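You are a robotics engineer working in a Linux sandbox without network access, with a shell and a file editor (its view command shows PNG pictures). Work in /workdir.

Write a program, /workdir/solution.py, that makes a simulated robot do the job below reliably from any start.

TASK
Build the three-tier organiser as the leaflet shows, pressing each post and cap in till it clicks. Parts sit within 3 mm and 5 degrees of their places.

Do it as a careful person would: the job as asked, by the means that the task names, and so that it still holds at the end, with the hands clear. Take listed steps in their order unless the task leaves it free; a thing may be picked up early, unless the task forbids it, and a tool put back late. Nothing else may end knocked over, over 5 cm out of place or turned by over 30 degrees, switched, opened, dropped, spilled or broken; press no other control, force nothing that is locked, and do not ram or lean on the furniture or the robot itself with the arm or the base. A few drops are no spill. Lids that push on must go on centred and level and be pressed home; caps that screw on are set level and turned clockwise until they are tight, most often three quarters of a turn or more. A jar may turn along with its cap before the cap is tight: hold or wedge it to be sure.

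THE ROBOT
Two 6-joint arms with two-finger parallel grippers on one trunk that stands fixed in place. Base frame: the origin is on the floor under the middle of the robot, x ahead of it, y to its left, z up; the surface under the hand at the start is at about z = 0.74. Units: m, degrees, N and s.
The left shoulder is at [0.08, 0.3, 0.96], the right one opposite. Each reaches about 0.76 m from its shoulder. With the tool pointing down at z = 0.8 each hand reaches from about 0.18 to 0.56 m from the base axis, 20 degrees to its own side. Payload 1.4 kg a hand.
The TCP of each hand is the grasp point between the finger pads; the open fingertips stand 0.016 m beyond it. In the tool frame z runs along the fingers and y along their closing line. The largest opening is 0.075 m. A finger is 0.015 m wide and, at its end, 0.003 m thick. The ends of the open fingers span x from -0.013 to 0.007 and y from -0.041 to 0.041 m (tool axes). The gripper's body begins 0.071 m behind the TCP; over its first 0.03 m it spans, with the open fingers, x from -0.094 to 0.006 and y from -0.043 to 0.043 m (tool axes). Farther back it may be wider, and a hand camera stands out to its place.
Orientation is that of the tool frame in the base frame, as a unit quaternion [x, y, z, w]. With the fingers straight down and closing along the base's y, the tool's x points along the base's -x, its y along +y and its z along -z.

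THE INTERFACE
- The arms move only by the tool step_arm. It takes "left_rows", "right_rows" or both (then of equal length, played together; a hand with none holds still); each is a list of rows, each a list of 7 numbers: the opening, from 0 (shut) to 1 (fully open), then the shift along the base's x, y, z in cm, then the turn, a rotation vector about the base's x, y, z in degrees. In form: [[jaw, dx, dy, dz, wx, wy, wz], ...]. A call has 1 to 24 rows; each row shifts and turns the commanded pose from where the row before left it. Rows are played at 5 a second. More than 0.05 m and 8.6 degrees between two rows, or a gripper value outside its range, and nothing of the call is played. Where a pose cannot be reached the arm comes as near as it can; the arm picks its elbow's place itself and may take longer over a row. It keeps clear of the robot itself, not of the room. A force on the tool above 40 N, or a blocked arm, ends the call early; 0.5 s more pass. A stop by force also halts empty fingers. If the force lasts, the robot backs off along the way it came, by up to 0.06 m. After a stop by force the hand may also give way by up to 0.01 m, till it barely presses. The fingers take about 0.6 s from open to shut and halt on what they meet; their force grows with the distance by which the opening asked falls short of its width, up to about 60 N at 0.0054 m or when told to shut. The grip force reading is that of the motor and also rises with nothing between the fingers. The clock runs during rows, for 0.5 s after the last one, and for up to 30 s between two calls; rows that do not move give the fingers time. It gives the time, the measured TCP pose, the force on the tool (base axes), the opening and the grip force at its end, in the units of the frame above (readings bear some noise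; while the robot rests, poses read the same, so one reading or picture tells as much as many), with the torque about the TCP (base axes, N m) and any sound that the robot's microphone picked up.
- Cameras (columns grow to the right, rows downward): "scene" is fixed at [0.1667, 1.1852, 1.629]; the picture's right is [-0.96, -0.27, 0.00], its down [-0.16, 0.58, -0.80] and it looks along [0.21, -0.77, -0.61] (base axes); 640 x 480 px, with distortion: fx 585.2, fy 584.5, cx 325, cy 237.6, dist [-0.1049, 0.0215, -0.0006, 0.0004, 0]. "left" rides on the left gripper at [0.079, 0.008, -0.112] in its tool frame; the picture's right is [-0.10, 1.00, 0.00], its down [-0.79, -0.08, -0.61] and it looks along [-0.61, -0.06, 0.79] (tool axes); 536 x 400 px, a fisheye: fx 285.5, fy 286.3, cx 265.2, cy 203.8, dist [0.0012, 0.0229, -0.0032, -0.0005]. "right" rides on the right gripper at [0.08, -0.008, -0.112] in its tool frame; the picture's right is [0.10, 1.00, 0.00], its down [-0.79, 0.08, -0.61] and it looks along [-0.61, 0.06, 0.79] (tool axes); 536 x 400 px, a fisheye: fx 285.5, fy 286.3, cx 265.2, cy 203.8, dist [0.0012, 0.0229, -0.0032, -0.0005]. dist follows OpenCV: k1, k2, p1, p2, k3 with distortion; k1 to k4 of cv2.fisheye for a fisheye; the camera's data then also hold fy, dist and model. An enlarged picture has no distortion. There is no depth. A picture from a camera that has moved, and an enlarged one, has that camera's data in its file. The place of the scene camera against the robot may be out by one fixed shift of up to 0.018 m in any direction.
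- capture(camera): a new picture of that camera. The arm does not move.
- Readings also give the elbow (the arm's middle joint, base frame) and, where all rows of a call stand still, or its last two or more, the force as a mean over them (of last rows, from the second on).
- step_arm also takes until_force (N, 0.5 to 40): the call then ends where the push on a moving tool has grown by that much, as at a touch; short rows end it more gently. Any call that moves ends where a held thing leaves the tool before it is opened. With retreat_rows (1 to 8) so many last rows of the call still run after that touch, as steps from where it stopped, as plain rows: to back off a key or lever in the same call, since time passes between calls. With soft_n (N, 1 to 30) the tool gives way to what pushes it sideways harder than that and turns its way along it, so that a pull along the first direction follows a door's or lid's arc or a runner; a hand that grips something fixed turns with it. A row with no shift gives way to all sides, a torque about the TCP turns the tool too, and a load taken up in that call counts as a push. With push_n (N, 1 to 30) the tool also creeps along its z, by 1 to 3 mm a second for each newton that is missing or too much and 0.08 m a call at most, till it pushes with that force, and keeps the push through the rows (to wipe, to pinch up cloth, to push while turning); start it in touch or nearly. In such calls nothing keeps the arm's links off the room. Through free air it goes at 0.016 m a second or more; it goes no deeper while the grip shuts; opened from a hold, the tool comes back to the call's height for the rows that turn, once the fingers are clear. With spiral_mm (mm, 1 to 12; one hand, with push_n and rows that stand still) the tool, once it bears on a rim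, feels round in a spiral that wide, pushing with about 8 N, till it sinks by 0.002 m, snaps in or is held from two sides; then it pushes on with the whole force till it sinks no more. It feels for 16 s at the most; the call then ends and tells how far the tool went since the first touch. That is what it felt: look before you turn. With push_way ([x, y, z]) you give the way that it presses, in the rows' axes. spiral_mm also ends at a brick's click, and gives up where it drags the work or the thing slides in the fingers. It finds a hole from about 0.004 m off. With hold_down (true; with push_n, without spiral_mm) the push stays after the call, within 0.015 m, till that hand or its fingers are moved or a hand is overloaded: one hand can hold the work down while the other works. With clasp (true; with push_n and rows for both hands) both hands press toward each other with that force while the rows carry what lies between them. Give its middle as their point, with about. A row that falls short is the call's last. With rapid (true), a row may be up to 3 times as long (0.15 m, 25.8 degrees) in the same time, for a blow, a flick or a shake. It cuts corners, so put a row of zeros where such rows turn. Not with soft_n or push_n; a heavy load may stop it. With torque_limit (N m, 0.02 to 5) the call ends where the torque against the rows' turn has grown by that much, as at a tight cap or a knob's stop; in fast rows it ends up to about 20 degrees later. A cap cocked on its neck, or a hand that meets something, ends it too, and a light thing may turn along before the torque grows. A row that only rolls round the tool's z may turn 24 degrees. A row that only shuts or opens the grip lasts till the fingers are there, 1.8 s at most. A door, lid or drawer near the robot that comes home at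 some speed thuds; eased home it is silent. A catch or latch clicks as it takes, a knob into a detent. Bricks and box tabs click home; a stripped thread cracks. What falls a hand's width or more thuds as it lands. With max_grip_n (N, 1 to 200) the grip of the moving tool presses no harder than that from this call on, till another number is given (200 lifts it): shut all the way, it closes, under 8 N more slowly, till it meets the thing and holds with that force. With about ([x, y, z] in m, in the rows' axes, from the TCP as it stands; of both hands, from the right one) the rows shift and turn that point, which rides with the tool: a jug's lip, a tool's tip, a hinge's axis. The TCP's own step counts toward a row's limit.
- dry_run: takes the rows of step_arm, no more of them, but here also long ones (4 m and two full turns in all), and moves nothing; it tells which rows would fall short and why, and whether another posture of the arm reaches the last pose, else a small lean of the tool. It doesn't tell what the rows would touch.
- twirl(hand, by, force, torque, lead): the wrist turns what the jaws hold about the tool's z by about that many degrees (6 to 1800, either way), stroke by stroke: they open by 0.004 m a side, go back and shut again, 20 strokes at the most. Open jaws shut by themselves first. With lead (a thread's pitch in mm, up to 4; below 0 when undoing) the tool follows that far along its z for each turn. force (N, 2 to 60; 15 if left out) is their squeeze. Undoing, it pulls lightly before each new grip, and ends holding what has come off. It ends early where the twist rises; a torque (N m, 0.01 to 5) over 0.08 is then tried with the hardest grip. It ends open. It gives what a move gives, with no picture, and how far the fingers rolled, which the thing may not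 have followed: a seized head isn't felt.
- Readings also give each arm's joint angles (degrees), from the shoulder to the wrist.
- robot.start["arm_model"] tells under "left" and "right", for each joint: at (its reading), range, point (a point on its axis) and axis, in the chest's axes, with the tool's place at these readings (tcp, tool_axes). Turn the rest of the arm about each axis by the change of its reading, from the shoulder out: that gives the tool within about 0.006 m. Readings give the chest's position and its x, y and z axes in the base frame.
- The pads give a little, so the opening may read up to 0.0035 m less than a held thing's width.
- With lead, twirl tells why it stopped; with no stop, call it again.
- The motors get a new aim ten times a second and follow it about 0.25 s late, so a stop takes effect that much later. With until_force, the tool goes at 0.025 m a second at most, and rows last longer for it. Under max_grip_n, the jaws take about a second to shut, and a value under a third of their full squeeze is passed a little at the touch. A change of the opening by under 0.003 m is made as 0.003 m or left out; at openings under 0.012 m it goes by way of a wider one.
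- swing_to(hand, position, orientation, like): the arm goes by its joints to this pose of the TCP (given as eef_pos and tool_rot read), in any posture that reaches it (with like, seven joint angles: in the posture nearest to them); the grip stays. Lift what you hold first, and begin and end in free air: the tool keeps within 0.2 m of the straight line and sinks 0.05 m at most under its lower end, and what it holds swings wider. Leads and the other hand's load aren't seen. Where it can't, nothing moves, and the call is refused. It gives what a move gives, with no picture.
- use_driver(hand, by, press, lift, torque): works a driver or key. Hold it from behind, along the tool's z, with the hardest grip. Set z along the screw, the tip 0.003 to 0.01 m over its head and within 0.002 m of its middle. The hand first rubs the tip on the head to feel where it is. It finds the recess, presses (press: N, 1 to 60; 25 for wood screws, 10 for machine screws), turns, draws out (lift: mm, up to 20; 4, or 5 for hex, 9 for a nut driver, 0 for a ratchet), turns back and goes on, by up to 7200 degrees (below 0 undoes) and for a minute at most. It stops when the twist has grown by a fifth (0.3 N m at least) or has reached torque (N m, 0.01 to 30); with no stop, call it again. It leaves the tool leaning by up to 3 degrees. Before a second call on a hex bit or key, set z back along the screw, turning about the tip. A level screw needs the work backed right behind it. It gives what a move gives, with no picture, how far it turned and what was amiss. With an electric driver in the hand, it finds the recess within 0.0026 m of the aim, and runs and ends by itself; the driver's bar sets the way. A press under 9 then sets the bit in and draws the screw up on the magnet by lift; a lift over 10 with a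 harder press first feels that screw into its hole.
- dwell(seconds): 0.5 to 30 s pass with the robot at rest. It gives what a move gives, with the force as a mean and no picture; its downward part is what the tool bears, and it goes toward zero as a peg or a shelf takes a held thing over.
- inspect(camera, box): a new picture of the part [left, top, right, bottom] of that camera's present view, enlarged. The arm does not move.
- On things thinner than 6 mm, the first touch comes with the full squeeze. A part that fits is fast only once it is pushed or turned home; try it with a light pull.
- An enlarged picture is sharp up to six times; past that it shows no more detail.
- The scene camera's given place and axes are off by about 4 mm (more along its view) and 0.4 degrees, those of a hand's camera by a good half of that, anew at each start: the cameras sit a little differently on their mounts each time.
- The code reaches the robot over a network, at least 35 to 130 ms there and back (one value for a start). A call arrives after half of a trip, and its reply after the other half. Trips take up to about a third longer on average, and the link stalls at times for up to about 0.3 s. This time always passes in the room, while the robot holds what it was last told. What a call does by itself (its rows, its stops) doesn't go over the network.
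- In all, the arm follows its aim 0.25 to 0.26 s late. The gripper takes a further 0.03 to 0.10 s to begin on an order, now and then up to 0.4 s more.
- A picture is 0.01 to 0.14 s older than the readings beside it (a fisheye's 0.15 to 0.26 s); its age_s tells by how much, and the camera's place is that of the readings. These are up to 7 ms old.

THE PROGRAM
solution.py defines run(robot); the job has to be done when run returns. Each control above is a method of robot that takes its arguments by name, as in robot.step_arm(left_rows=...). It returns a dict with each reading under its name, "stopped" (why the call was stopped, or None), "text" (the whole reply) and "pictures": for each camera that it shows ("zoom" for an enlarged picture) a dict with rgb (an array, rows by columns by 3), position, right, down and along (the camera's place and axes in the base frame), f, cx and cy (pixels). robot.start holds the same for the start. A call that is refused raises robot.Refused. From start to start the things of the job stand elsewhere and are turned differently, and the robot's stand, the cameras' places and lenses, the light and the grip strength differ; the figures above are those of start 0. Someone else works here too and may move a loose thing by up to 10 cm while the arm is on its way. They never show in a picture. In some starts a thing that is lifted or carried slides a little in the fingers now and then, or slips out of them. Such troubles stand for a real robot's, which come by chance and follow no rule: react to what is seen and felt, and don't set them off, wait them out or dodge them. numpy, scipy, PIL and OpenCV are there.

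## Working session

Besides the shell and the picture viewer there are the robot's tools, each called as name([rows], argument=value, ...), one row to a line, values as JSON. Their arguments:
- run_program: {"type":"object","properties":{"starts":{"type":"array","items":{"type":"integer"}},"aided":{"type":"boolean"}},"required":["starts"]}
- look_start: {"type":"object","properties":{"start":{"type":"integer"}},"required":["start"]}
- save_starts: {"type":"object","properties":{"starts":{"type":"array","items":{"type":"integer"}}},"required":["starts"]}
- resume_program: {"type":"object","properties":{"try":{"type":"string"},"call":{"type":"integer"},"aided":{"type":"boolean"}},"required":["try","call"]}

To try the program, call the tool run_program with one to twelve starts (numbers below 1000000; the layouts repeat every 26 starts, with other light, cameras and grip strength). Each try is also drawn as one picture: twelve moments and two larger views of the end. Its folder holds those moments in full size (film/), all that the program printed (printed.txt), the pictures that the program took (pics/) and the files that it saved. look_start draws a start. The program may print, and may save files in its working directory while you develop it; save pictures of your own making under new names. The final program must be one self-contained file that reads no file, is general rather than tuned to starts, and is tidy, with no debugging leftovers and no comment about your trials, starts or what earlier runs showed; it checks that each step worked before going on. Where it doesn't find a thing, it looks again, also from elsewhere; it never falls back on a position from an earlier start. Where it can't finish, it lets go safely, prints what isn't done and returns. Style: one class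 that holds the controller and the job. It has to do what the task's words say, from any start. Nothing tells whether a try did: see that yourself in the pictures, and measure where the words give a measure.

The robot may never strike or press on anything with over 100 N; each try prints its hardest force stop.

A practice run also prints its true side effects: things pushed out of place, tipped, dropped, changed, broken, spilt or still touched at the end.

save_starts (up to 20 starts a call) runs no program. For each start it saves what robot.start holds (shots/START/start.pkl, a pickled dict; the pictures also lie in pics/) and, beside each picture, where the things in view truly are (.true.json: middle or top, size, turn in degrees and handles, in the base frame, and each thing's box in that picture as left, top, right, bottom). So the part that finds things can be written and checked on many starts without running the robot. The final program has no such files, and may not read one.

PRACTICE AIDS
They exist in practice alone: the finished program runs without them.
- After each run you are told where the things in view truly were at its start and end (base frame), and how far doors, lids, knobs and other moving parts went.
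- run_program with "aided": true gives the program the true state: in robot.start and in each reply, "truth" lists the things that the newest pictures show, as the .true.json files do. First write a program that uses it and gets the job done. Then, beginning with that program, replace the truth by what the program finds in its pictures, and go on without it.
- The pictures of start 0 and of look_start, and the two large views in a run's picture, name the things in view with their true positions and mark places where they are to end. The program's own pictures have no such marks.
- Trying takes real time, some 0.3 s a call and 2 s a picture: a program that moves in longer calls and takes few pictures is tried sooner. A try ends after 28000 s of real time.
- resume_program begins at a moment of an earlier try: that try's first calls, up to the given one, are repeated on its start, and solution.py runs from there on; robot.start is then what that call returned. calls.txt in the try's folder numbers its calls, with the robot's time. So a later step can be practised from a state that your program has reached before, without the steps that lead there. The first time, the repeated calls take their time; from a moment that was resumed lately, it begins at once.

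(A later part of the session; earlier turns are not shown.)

```bash
cd /workdir && grep -h TRIAL runs/031_start*/notes.txt | cut -c1-260; cat x/entry.py
```

```text
TRIAL A 0 ok [-0.6 -0.1 15.8] [-0.3 -0.2  7.3] [-0.2 -0.4 -0.3] lean 54 J5 93
TRIAL B 0 ok [ 0.8  0.2 15.1] [-0.5  0.2  8.1] [-3.1  0.1  0.3] lean 53 J5 93
TRIAL A -1.5 ok [-2.5 -0.  13.4] [-0.4 -0.   9.9] [-0.8  0.1  0.3] lean 54 J5 93
TRIAL B -1.5 ok [-2.4  0.1 15.5] [-0.5  0.1  9.9] [-2.9 -0.1  0.2] lean 53 J5 93
TRIAL A 1.5 ok [ 1.3  0.3 14.7] [ 1.7  0.1 10.2] [-0.8 -0.  -0.2] lean 54 J5 93
TRIAL B 1.5 ok [ 0.7 -0.  14.9] [ 0.6 -0.3  7.3] [-1.7 -0.4 -0.1] lean 54 J5 93
TRIAL A -3 ok [-3.1 -0.  15.4] [-0.7 -0.1 10. ] [-0.5 -0.2  0. ] lean 54 J5 93
TRIAL B -3 ok [-3.2 -0.  15.7] [-0.8  0.  10. ] [-3.2  0.2 -0.3] lean 53 J5 93
TRIAL A 3 MISS [ 2.5 -0.3 14.3] [ 4.3 -0.2 12.9] [ 5.8 -0.2 11.3] lean 56 J5 93
TRIAL B 3 MISS [ 2.4  0.1 16.4] [ 6.2  0.1 13.4] [ 5.7  0.1 12. ] lean 56 J5 91
TRIAL A -4.5 ok [-3.9  0.6 17. ] [-2.4  0.1 12. ] [-0.4  0.1 -0.1] lean 55 J5 90
TRIAL B -4.5 ok [-4.7 -0.1 15.1] [-1.6  0.1 11.9] [-3.7 -0.3 -1.1] lean 54 J5 90
TRIAL A 0 ok [-0.2  0.4 15.6] [ 0.3 -0.2  7.1] [ 0.2 -0.7 -0.1] lean 55 J5 88
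TRIAL B 0 ok [ 0.5  0.2 16.2] [0.4 0.2 8.7] [-3.9  0.2 -0. ] lean 54 J5 88
TRIAL A -1.5 ok [-2.2 -0.1 13.8] [ 0.1 -0.4  9. ] [ 0.7 -0.1 -0.1] lean 55 J5 89
TRIAL B -1.5 ok [-1.3  0.1 14. ] [-1.1  0.   9. ] [-4.2  0.  -0.8] lean 53 J5 90
TRIAL A 1.5 ok [ 2.4  0.5 15.9] [0.2 0.  9.7] [-1.2 -0.1  0.1] lean 55 J5 91
TRIAL B 1.5 ok [ 1.4 -0.1 15.2] [ 1.  -0.1  6.9] [-1.7 -0.3  0.1] lean 54 J5 92
TRIAL A -3 ok [-1.8 -0.1 17.7] [-2.  -0.2 10.4] [-0.5 -0.3 -0. ] lean 54 J5 92
TRIAL B -3 ok [-2.4 -0.3 15.9] [-1.8  0.1 11.3] [-5.7 -0.1 -0.1] lean 53 J5 92
TRIAL A 3 MISS [ 3.4 -0.4 14.8] [ 4.5 -0.2 12.9] [ 8.4 -2.  11.7] lean 56 J5 94
TRIAL B 3 MISS [ 3.5  0.3 15.4] [ 8.1  0.4 13.7] [ 7.6  0.8 12.2] lean 56 J5 93
TRIAL A -4.5 ok [-3.9 -0.1 16.7] [-2.4 -0.1 10.3] [-0.8  0.  -0.4] lean 56 J5 92
TRIAL B -4.5 ok [-5.  -0.1 14.1] [-1.1 -0.  11.2] [-4.4  0.4 -0.1] lean 54 J5 92
TRIAL A 0 MISS [ 0.6 -0.5 15.2] [ 2.4  0.  13.7] [10.7 -0.5 12.6] lean 54 J5 90
TRIAL B 0 ok [-0.3 -0.3 14.3] [ 2.1 -0.5 10.1] [-2.1 -0.6 -0.7] lean 54 J5 89
TRIAL A -1.5 MISS [-1.8  0.1 15.4] [-1.1  0.1 10.7] [ 4.3  0.5 11.6] lean 53 J5 91
TRIAL B -1.5 ok [-0.3  0.1 15.1] [-1.8  0.4  7.7] [-3.4  0.3  0.6] lean 50 J5 91
TRIAL A 1.5 MISS [ 1.8 -0.3 15.4] [ 3.7  0.1 12.9] [ 5.4 -0.2 12.1] lean 56 J5 92
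TRIAL B 1.5 MISS [ 1.7 -0.7 14.7] [ 4.3 -0.7 12.9] [ 6.  -0.9 11.2] lean 55 J5 92
TRIAL A -3 ok [-3.2  0.9 15. ] [-0.7  0.3 11. ] [ 0.3  0.8 -0.3] lean 55 J5 98
TRIAL B -3 ok [-3.4  0.2 13.5] [-0.3  0.4 10.4] [-2.3  0.5 -0.6] lean 54 J5 98
TRIAL A 3 MISS [ 3.   0.6 14.8] [ 6.   0.5 12.7] [ 8.5  0.6 11.7] lean 57 J5 98
TRIAL B 3 ok [ 3.6  0.1 17.2] [ 1.5 -0.1  9.2] [-2.3 -0.1 -1.9] lean 52 J5 100
TRIAL A 0 ok [ 0.4 -0.3 15.1] [0.4 0.1 9.4] [-0.1 -0.1  0.1] lean 55 J5 89
TRIAL B 0 ok [-0.8  0.2 14. ] [0.5 0.1 7.5] [-3.   0.1 -0.2] lean 54 J5 90
TRIAL A -1.5 ok [-1.8 -0.  15.1] [ 0.3 -0.   9.9] [-0.3  0.3 -0.2] lean 55 J5 92
TRIAL B -1.5 ok [-2.5 -0.4 15.2] [ 0.2 -0.1 10.1] [-3.7 -0.1 -0. ] lean 54 J5 92
TRIAL A 1.5 ok [ 1.1 -0.6 15.5] [ 2.5 -0.3 10.1] [ 0.4 -0.7  0.5] lean 54 J5 94
TRIAL B 1.5 ok [ 2.  -0.3 15.9] [ 2.3 -0.   9.6] [-4.8 -0.2 -0.1] lean 53 J5 94
TRIAL A -3 ok [-4.   0.2 15.3] [-1.2  0.2 11.2] [-0.3 -0.   0.1] lean 55 J5 95
TRIAL B -3 ok [-2.1  0.1 17. ] [-0.6  0.1 10.8] [-4.3  0.1 -0.1] lean 54 J5 95
TRIAL A 3 MISS [ 3.1  0.  15.7] [ 3.7  0.  11.2] [ 6.6 -1.3  9.9] lean 56 J5 97
TRIAL B 3 MISS [ 3.2 -0.1 16.6] [ 4.9 -0.1 12.4] [ 5.2 -0.4 11. ] lean 56 J5 95
TRIAL A -4.5 ok [-5.3  0.1 15.9] [-2.   0.1 12.2] [-0.7 -0.1  0. ] lean 54 J5 95
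TRIAL B -4.5 ok [-4.3 -0.2 15.6] [-1.5  0.5 11.9] [-5.  -0.5 -1.3] lean 53 J5 95
TRIAL A 0 ok [-0.6 -0.9 15.3] [ 0.9  0.1 11.6] [ 1.7 -1.   0.5] lean 51 J5 91
TRIAL B 0 ok [ 0.4  0.1 15.5] [-0.6 -0.   6.6] [-3.4  0.3  0.7] lean 51 J5 89
TRIAL A -1.5 ok [-2.1 -0.  14.5] [-2.3 -0.1  7.7] [-1.5 -0.   0.6] lean 51 J5 89
TRIAL B -1.5 ok [-0.7  0.1 16.3] [-0.8  0.1  8.5] [-3.7  0.   0.8] lean 50 J5 89
TRIAL A 1.5 MISS [ 1.7  0.2 16.5] [ 4.7 -0.4 13.5] [10.4 -3.2 12.2] lean 53 J5 91
TRIAL B 1.5 MISS [ 1.6 -0.5 16.1] [ 6.  -0.3 14.4] [ 6.7 -0.1 12.9] lean 53 J5 89
TRIAL A -3 ok [-2.2  0.1 15.6] [-1.7  0.   9.2] [-0.6 -0.2  0.9] lean 52 J5 88
TRIAL B -3 ok [-2.4 -0.  15. ] [-1.5 -0.1  9.5] [-4.6  0.2  0.8] lean 51 J5 88
TRIAL A 3 MISS [ 1.9 -0.  14.6] [ 5.5 -0.1 12.4] [ 7.5 -1.5 11. ] lean 55 J5 90
TRIAL B 3 MISS [ 2.3  0.6 15.5] [ 6.   0.  14.1] [ 6.8  0.1 12.9] lean 53 J5 88
TRIAL A -4.5 ok [-4.   0.3 15.7] [-2.3  0.3 10.9] [-0.9  0.2  1. ] lean 51 J5 87
TRIAL B -4.5 ok [-5.2  0.1 14.7] [-2.3  0.1 11. ] [-5.1  0.2  0.9] lean 51 J5 87
TRIAL A 0 ok [ 0.  -0.2 16.4] [ 1.9  0.1 12.7] [0.8 1.7 1.2] lean 47 J5 88
TRIAL B 0 ok [ 0.4  0.1 15.4] [ 1.6  0.3 11.7] [-2.7  0.7  1.3] lean 47 J5 87
TRIAL A -1.5 ok [-1.8 -0.1 15.3] [-1.5 -0.1  7.9] [-1.2 -0.3  1.2] lean 47 J5 87
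TRIAL B -1.5 ok [-2.5  0.  14.6] [-0.6  0.1  8.7] [-3.4  0.4  1.3] lean 47 J5 88
TRIAL A 1.5 MISS [ 0.8  0.1 14.7] [ 5.1  0.1 14.7] [10.7 -0.1 13.8] lean 50 J5 88
TRIAL B 1.5 MISS [ 1.5 -0.2 15.8] [ 6.3 -0.2 14.8] [ 8.1  0.1 13.9] lean 49 J5 88
TRIAL A -3 ok [-3.1  0.2 15.7] [-2.3  0.1  9.3] [-1.1  0.2  1.4] lean 47 J5 88
TRIAL B -3 ok [-3.   0.3 15.4] [-1.9  0.5  8.9] [-3.7  0.6  1.4] lean 47 J5 88
TRIAL A 3 MISS [ 2.3  0.  15.3] [ 8.   0.3 14.6] [11.2  0.1 14. ] lean 50 J5 88
TRIAL B 3 MISS [ 3.4 -0.6 16.2] [ 7.7 -0.3 14.9] [ 7.7 -0.1 13.9] lean 49 J5 88
TRIAL A -4.5 ok [-4.9 -0.  15.3] [-2.1  0.  10.5] [ 0.7 -0.4  1.1] lean 47 J5 88
TRIAL B -4.5 ok [-4.6 -0.1 15.3] [-2.2 -0.  10.6] [-4.7  0.2  1.3] lean 47 J5 87
def run(robot):
    o,_=begin(robot)
    GRASPS['long']=[g for g in GRASPS['long'] if (inverse(g.pose)[:3,2][0]<0 or not g.firm)]
    class Done(BaseException): pass
    count=[0]
    real=Organiser.insert
    def insert(self,move):
        hand,part=move.hand,move.part
        planned=inverse(self.base.pose)@move.place@inverse(move.grasp.pose)
        seat=min(self.seats(part.kind),key=lambda s:apart(s,planned)[0]); seat[:3,:3]=spin(Z,yaw_of(planned)); entry=PEG
        trials=[(v,r) for r in (0,-1.5,1.5,-3,3,-4.5) for v in 'AB']
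        for v,r in trials:
            out=unit(((self.base.pose@seat)[:3,3]-arm_base(hand))*[1,1,0]); offset=out*r/1000
            self.aim(hand,seat,entry,offset); point=part.pose[:3,3]
            self.settle(hand,shifted(self.over_seat(hand,seat,entry+0.0015),offset),point,0.001,0.0025)
            e0=self.seat_error(hand,seat)[0]*1000
            self.nudge(hand,shifted(self.over_seat(hand,seat,entry-0.006),offset),point,touching=True)
            e1=self.seat_error(hand,seat)[0]*1000
            if v=='A': self.glide(hand,self.over_seat(hand,seat,0.0),0.003,touching=True)
            self.lean_on(hand,self.calibration.solve(hand,self.over_seat(hand,seat,0.0)[None])[0],-3.0*Z,point)
            e2=self.seat_error(hand,seat)[0]*1000; side=np.cross(Z,out); q=self.joints(hand)
            note('TRIAL',v,r,'ok' if e2[2]<4.5 else 'MISS',*[np.round([e@out,e@side,e[2]],1) for e in (e0,e1,e2)],'lean',round(180-q[1]-q[2]-q[3]),'J5',round(q[4]))
            self.ease(hand,point); self.lift(hand,0.025)
        real(self,move); count[0]+=1
        if count[0]==2: raise Done()
    Organiser.insert=insert
    try: o.build()
    except (Done,Trouble) as e: print(repr(e))
```

```bash
cd /workdir && ls -la solution.py && cat src/k_build.py
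```

```text
-rw-r--r-- 1 agent agent 118744 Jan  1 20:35 solution.py

    # ------------------------------------------------------------ building

    def record(self, kind, seat):
        """Adds a part to the model of the organiser."""
        self.built.append(Thing(kind, frame(None, seat[:3, 3])))
        self.base.shape = self.base.shape.joined(SHAPES[kind], seat[:3, 3])
        self.crown = (Shape() if kind in TRAYS else self.crown).joined(SHAPES[kind], seat[:3, 3])
        self.calibration.loosen_tray("cream", 0.001, 0.4)
        self.slack = 0.0

    def sight_base(self, hand, reach):
        return self.sight_tray(hand, self.capture(hand), self.base, reach)

    def press(self, hand, point, clicks):
        """Presses down ever harder until the count of clicks rises."""
        anchor = self.read_joints(hand)
        inward = unit((self.base.pose[:3, 3] - apply(self.tool(hand), point)) * [1, 1, 0])
        for force in PRESSES:
            if self.clicks == clicks:
                self.lean_on(hand, anchor, force * (0.03 * inward - Z), point)
                status(self, hand, force)

    def over_seat(self, hand, seat, height):
        """The tool's pose that holds its part at a height over a seat."""
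        return shifted(self.base.pose @ seat, height * Z) @ inverse(self.held[hand].pose)

    def seat_error(self, hand, seat):
        """How far the held part's peg, or each of its sockets, is from its place."""
        part = self.held[hand]
        points = SOCKETS if part.kind in TRAYS else np.zeros((1, 3))
        return apply(self.tool(hand) @ part.pose, points) - apply(self.base.pose @ seat, points)

    def aim(self, hand, seat, entry, offset):
        """Holds the part just over its seat, by what the hand's camera sees of both."""
        part = self.held[hand]
        self.approach(hand, outlooks(part.kind, self.over_seat(hand, seat, 0.0)[None], self.base.pose[:3, 3])[0])
        self.inspect_load(hand)
        before = self.base.pose
        if not self.sight_base(hand, 0.008):
            self.doubt_base()
            self.look(hand)
            if self.base.doubtful or apart(before, self.base.pose)[0] > 0.012:
                raise Trouble("the organiser is not where it was")
        for _ in range(3):
            self.settle(hand, shifted(self.over_seat(hand, seat, entry + 0.01), offset), part.pose[:3, 3], 0.0015)
            seen = self.inspect_load(hand, 0.003)
            if part.kind in LENGTH:
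                self.sight_base(hand, 0.004)
            if np.linalg.norm((self.seat_error(hand, seat) - offset)[:, :2], axis=1).max() < 0.003:
                break
        audit(self, hand, part)
        if not seen:
            raise Trouble(f"cannot make out the {NAMES[part.kind]} in the fingers")

    def lower_in(self, hand, seat, entry, offset):
        """Lowers the held part into its seat with a light push; tells whether it went in."""
        part = self.held[hand]
        point = part.pose[:3, 3]
        self.settle(hand, shifted(self.over_seat(hand, seat, entry + 0.0015), offset), point, 0.001, 0.0025)
        note("entry", self.seat_error(hand, seat).mean(0) * 1000)
        self.nudge(hand, shifted(self.over_seat(hand, seat, entry - 0.006), offset), point, touching=True)
        self.glide(hand, self.over_seat(hand, seat, 0.0), 0.003, touching=True)
        self.lean_on(hand, self.calibration.solve(hand, self.over_seat(hand, seat, 0.0)[None])[0], -3.0 * Z, point)
        if part.kind in TRAYS:
            self.inspect_load(hand, 0.004)
        note("height", self.seat_error(hand, seat)[:, 2] * 1000, self.seat_error(hand, seat).mean(0)[:2] * 1000)
        return self.seat_error(hand, seat)[:, 2].max() < 0.0045

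    def insert(self, move):
        """Brings the held part over its seat, lowers it in and, unless it is a tray, presses it till it clicks."""
        hand, part = move.hand, move.part
        planned = inverse(self.base.pose) @ move.place @ inverse(move.grasp.pose)
        seat = min(self.seats(part.kind), key=lambda s: apart(s, planned)[0])
        seat[:3, :3] = spin(Z, 180 * round(yaw_of(planned) / 180) if part.kind in TRAYS else yaw_of(planned))
        entry = PEG if part.kind in POST_LENGTH else TOP_PEG
        for offset in AIMS:
            self.aim(hand, seat, entry, offset)
            clicks, home = self.clicks, False
            with contextlib.suppress(Trouble):
                home = self.lower_in(hand, seat, entry, offset)
                if home and part.kind in LENGTH:
                    self.press(hand, part.pose[:3, 3], clicks)
                self.ease(hand, part.pose[:3, 3])
            if self.clicks > clicks if part.kind in LENGTH else home:
                self.release(hand)
                self.record(part.kind, seat)
                self.withdraw(hand)
                return
            note("MISSED")
            self.lift(hand, 0.025)
        raise Trouble(f"the {NAMES[part.kind]} does not go into its seat")

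    # ------------------------------------------------------------ the job

    def plan_site(self):
        """The next move that clears the building site or brings the cream tray there; None once it is ready."""
        if self.site is None:
            self.site = self.choose_site()
            note("site", self.site[:2, 3], yaw_of(self.site), len(self.in_the_site(self.site)))
        parts = sorted(self.in_the_site(self.site), key=lambda p: -self.spacing(p.kind, p.pose, (p,), 0.04))
        move = next(filter(None, (self.plan_by_stages(part, 9.0) or self.plan_aside(part) for part in parts)), None)
        turned = abs(wrap(yaw_of(self.base.pose) - yaw_of(self.site), 180))
        if move is None and (apart(self.base.pose, self.site)[0] > 0.015 or turned > 6):
            move = self.plan(self.base, [self.site], False) or self.plan_by_stages(self.base)
        return move

    def plan_part(self, kind):
        """The next move towards seating a part of this kind, by way of the table if there is no good direct one."""
        move = None
        for part in self.all(kind):
            move = self.plan(part, self.targets(part), True, move.cost if move else np.inf) or move
        if move is None or move.cost > 5.0:
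            direct = move
            for part in self.all(kind):
                limit = np.inf if move is None else move.cost + (move is direct)
                move = self.plan_by_stages(part, limit) or move
        for part in self.all(kind) + self.neighbours(kind):
            move = move or self.plan_aside(part)
        if move is None:
            self.slack = min(self.slack + 0.001, 0.005)
            for part in self.all(kind):
                self.forget(part)
            raise Trouble(f"there is no way to take a {NAMES[kind]}")
        return move

    def advance(self, kind):
        """Makes one move towards seating a part of this kind."""
        if self.last_seen or kind in self.missing():
            self.search(12 if not self.all(kind) or self.base.doubtful else 5)
        if not self.all(kind) or self.base.doubtful:
            raise Lost(f"cannot find the {NAMES['cream' if self.base.doubtful else kind]}")
        move = None if self.built else self.plan_site()
        if move is None:
            self.site = self.base.pose
            move = self.plan_rescue() or self.plan_part(kind)
        note("move", show(self, move))
        for step, pose in ((self.pick, move.pick), (self.insert if move.building else self.lay_down, move.place)):
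            try:
                step(move)
            except Trouble:
                self.setbacks.append((move.hand, pose))
                raise

    def free_hands(self):
        """Lifts each hand clear and sets down what it still holds."""
        for hand in HANDS:
            part = self.held[hand]
            if part and not self.holds(hand):
                self.last_seen.append(apply(self.tool(hand), part.middle))
                self.held[hand] = None
                if part is self.base:
                    self.things.append(part)
                    part.pose, part.doubtful = self.calibration.tray(part.kind), True
            if self.clearance(hand, self.joints(hand), self.opening[hand], self.held[hand])[0] < 0.015:
                self.withdraw(hand)
            if self.held[hand]:
                move = self.plan_release(hand)
                if move is None:
                    raise Trouble(f"there is no room to put the {NAMES[part.kind]} down")
                self.lay_down(move)

    def get_ready(self):
        self.survey()
        self.search(12)
        self.base = self.thing("cream")
        if self.base is None:
            raise Trouble("cannot find the cream tray")

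    def build(self):
        if self.base is None:
            self.get_ready()
        for kind in SEAT_HEIGHT:
            attempts, troubled = 0, False
            while self.seats(kind):
                checkpoint(self, kind)
                done, weight = len(self.built), 1
                try:
                    if troubled:
                        self.free_hands()
                    troubled = False
                    self.advance(kind)
                except Trouble as trouble:
                    note("TROUBLE", trouble)
                    troubled, weight = True, trouble.weight
                    if attempts >= PATIENCE:
                        raise
                attempts = 0 if len(self.built) > done else attempts + weight
                if attempts > 2 * PATIENCE:
                    raise Trouble(f"no headway with the {NAMES[kind]}")

    def let_go(self, hand):
        """Lowers what a hand holds until it rests on something, and leaves it there."""
        self.move(hand, "step_arm", until_force=8, **{hand + "_rows": [[0, 0, 0, -1.5, 0, 0, 0]] * 24})
        self.relax(hand)
        self.release(hand)
        self.withdraw(hand)

    def finish(self):
        """Puts down what the hands hold and moves them out of the way."""
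        for attempt in range(5):
            with contextlib.suppress(Trouble):
                for hand in HANDS:
                    if attempt > 2 and self.held[hand]:
                        self.let_go(hand)
                self.free_hands()
                for hand in HANDS:
                    self.park(hand)
                return

    def run(self):
        try:
            self.build()
        except Trouble as trouble:
            undone = [f"{len(self.seats(kind))} x {NAMES[kind]}" for kind in SEAT_HEIGHT if self.seats(kind)]
            print(f"Stopped, since {trouble}. Not fitted: {', '.join(undone)}.")
        else:
            print("The organiser is built; all posts and caps clicked.")
        finally:
            self.finish()


def run(robot):
    Organiser(robot).run()
```

```bash
cd /workdir && for s in 73 72 69 76; do echo == $s; grep -n -v TRIAL runs/031_start$s/notes.txt | grep -E "TROUBLE|MISSED|REMARK|move|snap|click|height|gone" | cut -c1-200 | tail -14; grep -c TRIAL runs/031_start$s/notes.txt; tail -3 runs/031_start$s/printed.txt | cut -c1-200; done
```

```text
== 73
52:move shift short left cost 4.7 beta 54 pick [ 29.  70.  47.  46.  53. -95.] place [  7.  48.  91.  12.  66. -37.]
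61:move shift short right cost 5.7 beta -90 pick [20. 65. 56. 56. 88. 24.] place [  0.  64.  58.  57.  89. 111.]
70:move shift cream right cost 2.6 beta -41 pick [ 32.  62.  64.  13. 103.  22.] place [ 20.  23. 140. -24.  72. -16.]
79:move BUILD long right cost 1.0 beta -52 pick [ 48.  42. 109. -26.  89.   6.] place [ 20.  31. 125. -31.  90.   5.]
151:TROUBLE the organiser is not where it was
153:TROUBLE there is no room to put the long post down
155:TROUBLE there is no room to put the long post down
157:TROUBLE there is no room to put the long post down
159:REMARK 374 heard: thud, thud, thud, thud
190:TROUBLE cannot find the cream tray
227:TROUBLE cannot find the cream tray
245:gone cap [ 0.4  -0.5   0.76]
264:TROUBLE cannot find the cream tray
295:TROUBLE cannot find the cream tray
12
Lost('cannot find the cream tray')
== 72
292:TROUBLE cannot find the cream tray
323:move BUILD long right cost 1.0 beta -52 pick [53. 67. 58.  2. 88. -1.] place [  8.  35. 116. -25.  91.  -1.]
332:TROUBLE the organiser is not where it was
373:move BUILD long left cost 1.2 beta -52 pick [  4.  26. 142. -38.  93.   3.] place [53. 69. 49. 10. 91.  1.]
383:TROUBLE the organiser is not where it was
385:TROUBLE there is no room to put the long post down
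387:TROUBLE there is no room to put the long post down
391:TROUBLE the long post is not where it was
428:move BUILD long right cost 3.4 beta -60 pick [  43.   49.   98.   23.  117. -108.] place [ 10.  36. 122. -36. 113.  13.]
437:TROUBLE the organiser is not where it was
478:move BUILD long right cost 2.9 beta -60 pick [ 43.  71.  54.  73. 112. -50.] place [ -4.  26. 143. -44.  61. -21.]
487:TROUBLE the organiser is not where it was
523:move BUILD long left cost 3.8 beta -60 pick [  40.   58.   81.   32.  118. -111.] place [ 48.  73.  46.   4.  67. -14.]
533:TROUBLE the organiser is not where it was
22
Trouble('the organiser is not where it was')
== 69
43:move shift short right cost 1.9 beta 54 pick [ 33.  27. 132. -13.  75. -19.] place [ 11.  54.  81.  10.  77. -15.]
52:move shift cream right cost 0.5 beta -24 pick [21. 61. 61. 33. 91.  6.] place [ 27.  36. 107.  12.  81. -15.]
61:move BUILD long right cost 1.0 beta -52 pick [ 52.  38. 116. -29.  87.   1.] place [ 32.  36. 115. -25.  92.   5.]
130:TROUBLE the organiser is not where it was
134:TROUBLE the long post is not where it was
170:TROUBLE cannot find the cream tray
207:TROUBLE cannot find the cream tray
248:TROUBLE cannot find the cream tray
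283:TROUBLE cannot find the cream tray
305:gone short [ 0.6  -0.17  0.75]
311:gone cap [ 0.45 -0.23  0.75]
318:move shift cream right cost 0.2 beta -0 pick [ 1. 42. 96. 40. 89. 79.] place [ 30.  55.  71.  52.  89. -14.]
320:TROUBLE the cream tray is not where it was
12
Trouble('the cream tray is not where it was')
== 76
39:move shift cap right cost 1.1 beta -12 pick [52. 58. 65. 44. 90. -3.] place [-8. 58. 65. 45. 92.  3.]
48:move shift cream right cost 0.6 beta -12 pick [ 28.  62.  57.  54. 100.  52.] place [ 37.  66.  50.  57.  81. -53.]
57:move BUILD long right cost 1.1 beta -52 pick [ 57.  63.  66.   1. 106.  14.] place [ 27.  30. 127. -29.  90.  -0.]
128:height [0.89] [-1.4  -0.11]
131:17.0 p [476.2 -95.  797.3] F [-0.6  0.6 15.2] heard: snap
133:move BUILD long left cost 1.1 beta -52 pick [ 13.  26. 141. -31. 111.  17.] place [ 26.  32. 124. -25.  88.  -3.]
204:height [13.09] [ 9.83 -1.85]
205:MISSED
211:height [1.19] [2.88 2.01]
213:13.0 p [490.   89.3 802. ] F [-0.8 -0.2 13.5] heard: snap
24
Done()
```

```bash
cd /workdir; sed -n 135,160p runs/031_start73/notes.txt | cut -c1-200; echo; sed -n 118,134p runs/031_start69/notes.txt | cut -c1-200; echo; grep -n -E "TRIAL|TROUBLE|REMARK|snap" runs/031_start72/notes.txt | cut -c1-150 | head -40
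```

```text
load long 0.59 56 [-0.01 -0.01 -0.04] [ 0.    0.07 -0.  ]
sight cream 0.81 352 [ 0.31 -0.45  0.18]
load long 0.6 52 [0.01 0.01 0.02] [-0.   -0.04 -0.  ]
sight cream 0.77 376 [ 0.28  0.26 -0.2 ]
TRIAL A -4.5 ok [-5.3  0.1 15.9] [-2.   0.1 12.2] [-0.7 -0.1  0. ] lean 54 J5 95
load long 0.59 51 [-0.03 -0.01 -0.05] [0.   0.13 0.  ]
sight cream 0.81 346 [-0.8  -0.45  0.22]
load long 0.6 52 [-0.02  0.01  0.05] [ 0.   -0.03 -0.01]
sight cream 0.77 376 [ 0.08  0.28 -0.18]
TRIAL B -4.5 ok [-4.3 -0.2 15.6] [-1.5  0.5 11.9] [-5.  -0.5 -1.3] lean 53 J5 95
load long 0.36 33 [ 1.71 -0.13 -1.26] [0.03 0.81 0.01]
sight cream 0.16 78 [ 3.23  1.97 -1.99]
sight cream 0.16 77 [ 3.3   1.89 -1.95]
sight cream 0.2 106 [2.78 4.65 5.04]
sight green 0.47 203 [-8.85 -6.47  1.98]
sight blue 0.63 272 [-0.17  0.9  -1.1 ]
TROUBLE the organiser is not where it was
[ck 372 t=497] long
TROUBLE there is no room to put the long post down
[ck 372 t=497] long
TROUBLE there is no room to put the long post down
[ck 372 t=497] long
TROUBLE there is no room to put the long post down
[ck 372 t=497] long
REMARK 374 heard: thud, thud, thud, thud
load long 0.42 35 [-0.92  0.02  1.71] [-0.14 -4.19  0.17]

sight cream 0.77 147 [ 0.95 -0.22  0.13]
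load long 0.61 55 [ 0.   -0.01 -0.04] [ 0.01  0.15 -0.01]
sight cream 0.77 176 [-0.23 -0.17 -0.33]
TRIAL A -4.5 ok [-3.9  0.6 17. ] [-2.4  0.1 12. ] [-0.4  0.1 -0.1] lean 55 J5 90
load long 0.57 50 [-0.12  0.07  0.21] [ 0.06 -0.03 -0.1 ]
sight cream 0.76 148 [-0.69 -0.41  0.29]
load long 0.6 55 [ 0.14 -0.08 -0.27] [-0.07 -0.    0.12]
sight cream 0.77 177 [-0.17  0.   -0.46]
TRIAL B -4.5 ok [-4.7 -0.1 15.1] [-1.6  0.1 11.9] [-3.7 -0.3 -1.1] lean 54 J5 90
load long 0.34 34 [ 1.29 -0.07  0.18] [-0.23 -2.8   0.32]
sight cream 0.2 45 [ 6.3   6.22 -2.75]
sight green 0.52 227 [4.93 4.24 0.37]
TROUBLE the organiser is not where it was
[ck 297 t=390] long
load long 0.45 46 [ 1.25 -0.3  -2.66] [-0.48 -4.93  0.63]
relocate long lying 0.11 0 0.11 13 [-10.8  -8.5  -0.4]
TROUBLE the long post is not where it was

58:TRIAL A 0 ok [-0.2  0.4 15.6] [ 0.3 -0.2  7.1] [ 0.2 -0.7 -0.1] lean 55 J5 88
63:TRIAL B 0 ok [ 0.5  0.2 16.2] [0.4 0.2 8.7] [-3.9  0.2 -0. ] lean 54 J5 88
68:TRIAL A -1.5 ok [-2.2 -0.1 13.8] [ 0.1 -0.4  9. ] [ 0.7 -0.1 -0.1] lean 55 J5 89
73:TRIAL B -1.5 ok [-1.3  0.1 14. ] [-1.1  0.   9. ] [-4.2  0.  -0.8] lean 53 J5 90
78:TRIAL A 1.5 ok [ 2.4  0.5 15.9] [0.2 0.  9.7] [-1.2 -0.1  0.1] lean 55 J5 91
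83:TRIAL B 1.5 ok [ 1.4 -0.1 15.2] [ 1.  -0.1  6.9] [-1.7 -0.3  0.1] lean 54 J5 92
88:TRIAL A -3 ok [-1.8 -0.1 17.7] [-2.  -0.2 10.4] [-0.5 -0.3 -0. ] lean 54 J5 92
93:TRIAL B -3 ok [-2.4 -0.3 15.9] [-1.8  0.1 11.3] [-5.7 -0.1 -0.1] lean 53 J5 92
98:TRIAL A 3 MISS [ 3.4 -0.4 14.8] [ 4.5 -0.2 12.9] [ 8.4 -2.  11.7] lean 56 J5 94
103:TRIAL B 3 MISS [ 3.5  0.3 15.4] [ 8.1  0.4 13.7] [ 7.6  0.8 12.2] lean 56 J5 93
108:TRIAL A -4.5 ok [-3.9 -0.1 16.7] [-2.4 -0.1 10.3] [-0.8  0.  -0.4] lean 56 J5 92
113:TRIAL B -4.5 ok [-5.  -0.1 14.1] [-1.1 -0.  11.2] [-4.4  0.4 -0.1] lean 54 J5 92
121:13.0 p [ 492.7 -100.6  798.8] F [-1.2  1.2 13.2] heard: snap
133:TRIAL A 0 MISS [ 0.6 -0.5 15.2] [ 2.4  0.  13.7] [10.7 -0.5 12.6] lean 54 J5 90
138:TRIAL B 0 ok [-0.3 -0.3 14.3] [ 2.1 -0.5 10.1] [-2.1 -0.6 -0.7] lean 54 J5 89
143:TRIAL A -1.5 MISS [-1.8  0.1 15.4] [-1.1  0.1 10.7] [ 4.3  0.5 11.6] lean 53 J5 91
148:TRIAL B -1.5 ok [-0.3  0.1 15.1] [-1.8  0.4  7.7] [-3.4  0.3  0.6] lean 50 J5 91
153:TRIAL A 1.5 MISS [ 1.8 -0.3 15.4] [ 3.7  0.1 12.9] [ 5.4 -0.2 12.1] lean 56 J5 92
158:TRIAL B 1.5 MISS [ 1.7 -0.7 14.7] [ 4.3 -0.7 12.9] [ 6.  -0.9 11.2] lean 55 J5 92
163:TRIAL A -3 ok [-3.2  0.9 15. ] [-0.7  0.3 11. ] [ 0.3  0.8 -0.3] lean 55 J5 98
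168:TRIAL B -3 ok [-3.4  0.2 13.5] [-0.3  0.4 10.4] [-2.3  0.5 -0.6] lean 54 J5 98
173:TRIAL A 3 MISS [ 3.   0.6 14.8] [ 6.   0.5 12.7] [ 8.5  0.6 11.7] lean 57 J5 98
178:TRIAL B 3 ok [ 3.6  0.1 17.2] [ 1.5 -0.1  9.2] [-2.3 -0.1 -1.9] lean 52 J5 100
182:TROUBLE the organiser is not where it was
186:TROUBLE the long post is not where it was
196:REMARK 505 heard: thud
213:REMARK 545 heard: thud
217:REMARK 555 heard: thud stopped in row 23 (right hand): the held thing left the tool; the commanded pose is now the measured one
218:TROUBLE the right arm was held up (stopped in row 23 (right hand): the held thing left the tool; the commanded pose is now the measured one)
258:TROUBLE cannot find the cream tray
292:TROUBLE cannot find the cream tray
332:TROUBLE the organiser is not where it was
383:TROUBLE the organiser is not where it was
385:TROUBLE there is no room to put the long post down
387:TROUBLE there is no room to put the long post down
391:TROUBLE the long post is not where it was
437:TROUBLE the organiser is not where it was
487:TROUBLE the organiser is not where it was
533:TROUBLE the organiser is not where it was
```

```bash
cd /workdir && cat src/f_control.py
```

```text
# ---------------------------------------------------------------- the controller and the job

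TIER = {kind: TRAY_HEIGHT + length - PEG - TOP_PEG for kind, length in POST_LENGTH.items()}
SEAT_HEIGHT = {"long": TRAY_HEIGHT - PEG, "green": TIER["long"], "short": TIER["long"] + TRAY_HEIGHT - PEG,
               "blue": TIER["long"] + TIER["short"], "cap": TIER["long"] + TIER["short"] + TRAY_HEIGHT - CAP_PEG}
RESOLUTION = np.array([0.03, 0.04, 0.04, 0.08, 0.08, 0.15])
PRESSES = (9.0, 13.0, 17.0, 21.0, 25.0, 29.0, 33.0)
HOVER, SITE_MARGIN, TRAY_RANGE = 0.05, 0.055, 0.63
PARKED = np.array([-45.0, 0.0, 100.0, 78.0, 90.0, -60.0])
OUTLOOKS = np.array([[0, 0, 100, 55, 90, 0], [10, 35, 50, 65, 90, -75], [25, 30, 55, 65, 90, 60],
                     [45, 10, 90, 60, 90, 10], [50, 10, 90, 80, 80, 70], [0, -5, 108, 74, 90, 20],
                     [-25, 25, 70, 60, 90, 40], [-30, 5, 100, 65, 90, -20], PARKED], float)
ARCHES = ((0, 0), (5, 0), (10, 0), (16, 0), (16, 10), (24, 0), (28, 18), (35, 5), (0, -14), (10, -20))
SPOTS = np.array([(x, y, TABLE) for x in np.arange(0.2, 0.84, 0.03) for y in np.arange(-0.72, 0.721, 0.03)])
SLIDES = [(0 * X, 0)] + [(0.006 * way, 0) for way in (X, -X, Z, -Z)] + [(0 * X, degrees) for degrees in (-12, 12)]
AIMS = (0 * X, 0 * X, 0.002 * X, -0.002 * X, 0.002 * Y, -0.002 * Y)
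TIPPED = frame(None, CAP_LENGTH * Z) @ frame(spin(Y, 12), -0.0005 * X) @ frame(None, -CAP_LENGTH * Z)
PATIENCE = 18


class Friction:
    """The leads (degrees) at which an arm's joints begin to move: a middle that drifts with the posture,
    and half a band to either side. A small Kalman filter for each joint keeps track of both."""

    NOISE = np.array([0.09, 0.22, 0.28, 0.25, 0.16, 0.16])

    def __init__(self):
        self.state = np.column_stack([np.zeros(6), DEAD_BAND])
        self.covariance = np.array([np.diag([0.4 ** 2, (0.25 * band) ** 2]) for band in DEAD_BAND])

    def lead(self, way):
        return self.state[:, 0] + way * self.state[:, 1]

    def learn(self, way, moved, lag):
        travel = min(np.abs(moved) @ JOINT_LEVERS, 0.2)
        self.covariance += self.NOISE[:, None, None] ** 2 * np.diag([0.04 + 5 * travel, 0.005 + 0.3 * travel])
        way = np.where((way == 0) & (np.abs(moved) > 0.12), np.sign(moved), way)
        slid = moved * way > 0.05
        surprise = lag + way * ~slid * self.NOISE / 2 - self.lead(way)
        for j in np.nonzero(slid | (surprise * way > 0))[0]:
            slope = np.array([1.0, way[j]])
            shared = self.covariance[j] @ slope
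            gain = shared / (slope @ shared + self.NOISE[j] ** 2)
            self.state[j] += gain * surprise[j]
            self.covariance[j] -= np.outer(gain, shared)
        self.state[:, 1] = np.clip(self.state[:, 1], 0.4 * DEAD_BAND, 2 * DEAD_BAND)


class Trouble(Exception):
    """A step did not work; weight is how much patience that uses up."""

    weight = 1


class Lost(Trouble):
    """A whole round of looking has not found a part."""

    weight = 4


class Organiser:
    """Drives both arms and builds the organiser."""

    def __init__(self, robot):
        self.robot = robot
        self.reading = dict(robot.start)
        self.command = {hand: self.read_pose(hand) for hand in HANDS}
        self.opening = {hand: self.reading[hand + "_opening"] for hand in HANDS}
        self.friction = {hand: Friction() for hand in HANDS}
        self.play = {hand: np.zeros(6) for hand in HANDS}
        self.lens = {hand: View(self.picture(hand)) for hand in HANDS}
        self.calibration = Calibration({hand: inverse(self.command[hand]) @ self.lens[hand].pose for hand in HANDS})
        self.sightings = {hand: 0 for hand in HANDS}
        self.things, self.held = [], {hand: None for hand in HANDS}
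        self.base, self.crown, self.site, self.built = None, SHAPES["cream"], None, []
        self.white, self.bare = np.zeros(Chart.SIZE), np.zeros(Chart.SIZE)
        self.clutter = np.ones(Chart.SIZE)
        self.ground, self.last_seen, self.setbacks = [], [], []
        self.grip = {hand: None for hand in HANDS}
        self.clicks, self.slack = 0, 0.0
        self.random = np.random.default_rng(0)

    # ------------------------------------------------------------ readings

    def read_pose(self, hand):
        return frame(Rotation.from_quat(self.reading[hand + "_tool_rot"]).as_matrix(),
                     self.reading[hand + "_eef_pos"])

    def read_joints(self, hand):
        """The motors' angles, refined by the more finely given tool position."""
        q = np.delete(self.reading[hand + "_joint angles"], 2)
        place, slope = arm_slope(hand, q)
        return q + slope[:3].T @ np.linalg.solve(slope[:3] @ slope[:3].T + 0.005 ** 2 * np.eye(3),
                                                 self.reading[hand + "_eef_pos"] - place)

    def joints(self, hand):
        """The links' angles, which trail the motors' by the gears' play."""
        return self.read_joints(hand) - self.play[hand]

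    def lag(self, hand):
        """How far each joint's command is ahead of its motor."""
        return arm_solve(hand, self.command[hand])[0] - self.read_joints(hand)

    def tool(self, hand):
        return self.calibration.tools(hand, self.joints(hand))[0]

    def camera(self, hand):
        return self.calibration.camera(hand, self.joints(hand))

    # ------------------------------------------------------------ motion

    def call(self, control, **arguments):
        try:
            return getattr(self.robot, control)(**arguments)
        except self.robot.Refused as refusal:
            raise Trouble(f"{control} was refused: {refusal}") from refusal

    def move(self, hand, control, /, **arguments):
        before = self.read_joints(hand)
        self.reading.update(self.call(control, **arguments))
        self.clicks += self.reading["text"].count("snap") + self.reading["text"].count("click")
        self.play[hand] = np.clip(self.play[hand] + self.read_joints(hand) - before, -PLAY, PLAY)
        remark(self)

    def relax(self, hand):
        """Commands the pose that the arm has, so that the command is known again."""
        self.command[hand] = self.read_pose(hand)
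        with contextlib.suppress(Trouble):
            self.move(hand, "swing_to", hand=hand, position=self.reading[hand + "_eef_pos"],
                      orientation=self.reading[hand + "_tool_rot"], like=self.reading[hand + "_joint angles"])

    def send(self, hand, rows):
        """Plays rows; where the arm cannot follow them, it is left at rest."""
        for first in range(0, len(rows), 24):
            self.move(hand, "step_arm", **{hand + "_rows": rows[first:first + 24]})
            hindrance = self.reading["stopped"] or "out of reach" in self.reading["text"] and "out of reach"
            if hindrance:
                self.move(hand, "step_arm", **{hand + "_rows": [[rows[0][0], 0, 0, 0, 0, 0, 0]] * 2})
                self.relax(hand)
                if np.any(np.array(rows)[:, 1:]):
                    raise Trouble(f"the {hand} arm was held up ({hindrance})")

    def drive(self, hand, path, rest=0):
        """Commands a list of joint vectors, one row each."""
        jaw = float(np.clip(self.opening[hand] / FULL_OPENING, 0, 1))
        rows, here = [], self.command[hand]
        for pose in arm_chain(hand, np.clip(path, LOW - [0, 0, 10, 0, 0, 0], HIGH))[0]:
            distance, angle = apart(here, pose)
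            count = int(max(distance / 0.048, angle / 8.4)) + 1
            step = np.r_[(pose[:3, 3] - here[:3, 3]) * 100, np.degrees(turn_of(pose[:3, :3] @ here[:3, :3].T))]
            rows += [[jaw, *(step / count).tolist()]] * count
            here = pose
        self.command[hand] = here
        self.send(hand, rows + [[jaw, 0, 0, 0, 0, 0, 0]] * rest)

    def follow(self, hand, path, touching=False, rest=0):
        """Takes the links through joint vectors, with each command leading by the joint's friction."""
        friction, motors = self.friction[hand], self.read_joints(hand)
        here, way, commands = self.joints(hand), np.zeros(6), []
        for q in np.reshape(path, (-1, 6)):
            moving = np.abs(q - here) > RESOLUTION
            here, way = np.where(moving, q, here), np.where(moving, np.sign(q - here), way)
            commands.append(here + friction.lead(way) + np.where(way == 0, self.play[hand], way * PLAY))
        self.drive(hand, commands, rest)
        if not touching:
            friction.learn(way, self.read_joints(hand) - motors, self.lag(hand))

    def line(self, hand, goal, step):
        """Joint vectors that take the tool straight to a goal."""
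        start = self.tool(hand)
        distance, angle = apart(start, goal)
        count = int(max(distance / step, angle / 4.0)) + 1
        path = self.calibration.solve(hand, np.array([blend(start, goal, (i + 1) / count) for i in range(count)]))
        if joint_room(path).min() < -6:
            raise Trouble(f"the {hand} arm cannot follow that line")
        return path

    def glide(self, hand, goal, step=0.008, touching=False):
        self.follow(hand, self.line(hand, goal, step), touching, rest=1)

    def nudge(self, hand, goal, point, touching=False):
        """A small step that brings a point riding with the tool to its goal. Each joint that moves adds
        some error, so joints stay still where the others can do their work."""
        q = self.joints(hand)
        _, slope = arm_slope(hand, q, point)
        weighted = slope / np.array([0.0006, 0.0006, 0.0016, 0.012, 0.012, 0.02])[:, None]
        wanted = weighted @ (self.line(hand, goal, 1.0)[-1] - q)
        scatter = (weighted ** 2).sum(0) * (0.6 * Friction.NOISE) ** 2
        options = []
        for moving in itertools.product((False, True), repeat=6):
            columns = weighted * moving
            step = np.linalg.solve(columns.T @ columns + 0.05 * np.eye(6), columns.T @ wanted)
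            options.append((((columns @ step - wanted) ** 2).sum() + scatter @ moving + 1e3 * (not any(moving)), step))
        self.follow(hand, q + min(options, key=lambda option: option[0])[1], touching, rest=1)

    def creep(self, hand, goal, step, point=(0.0, 0.0, 0.0)):
        """Moves the tool up or down to a goal, correcting it after every step."""
        height = (apply(self.tool(hand), point) - apply(goal, point))[2]
        for left in np.linspace(height, 0, int(abs(height) / step) + 2)[1:]:
            self.nudge(hand, shifted(goal, left * Z), point)

    def settle(self, hand, goal, point=(0.0, 0.0, 0.0), across=0.001, along=0.002, tries=7):
        """Corrects the tool until a point that rides with it is at its goal; returns how far it is off."""
        for attempt in range(tries + 1):
            tool = self.tool(hand)
            miss = apply(tool, point) - apply(goal, point)
            near = np.linalg.norm(miss[:2]) < across * (1 + 0.1 * attempt) and abs(miss[2]) < along
            if attempt == tries or near and apart(tool, goal)[1] < 1.5:
                return miss
            if np.linalg.norm(miss) > 0.01:
                self.glide(hand, goal)
            else:
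                self.nudge(hand, goal, point)

    def lean_on(self, hand, anchor, force, point):
        """Makes a point of the tool, which rests on something at some joint angles, press with a force."""
        start, goal = arm_solve(hand, self.command[hand])[0], anchor + wind_up(hand, anchor, force, point)[0]
        count = int(np.abs(goal - start) @ JOINT_LEVERS / 0.015) + 1
        self.drive(hand, np.linspace(start, goal, count + 1)[1:], rest=1)

    def ease(self, hand, point):
        """Takes the push off the tool."""
        for force in (2.0, 0.0):
            self.lean_on(hand, self.read_joints(hand), -force * Z, point)

    def set_opening(self, hand, opening):
        self.opening[hand] = opening
        self.send(hand, [[opening / FULL_OPENING, 0, 0, 0, 0, 0, 0]] * 3)
        return self.reading[hand + "_opening"]
```

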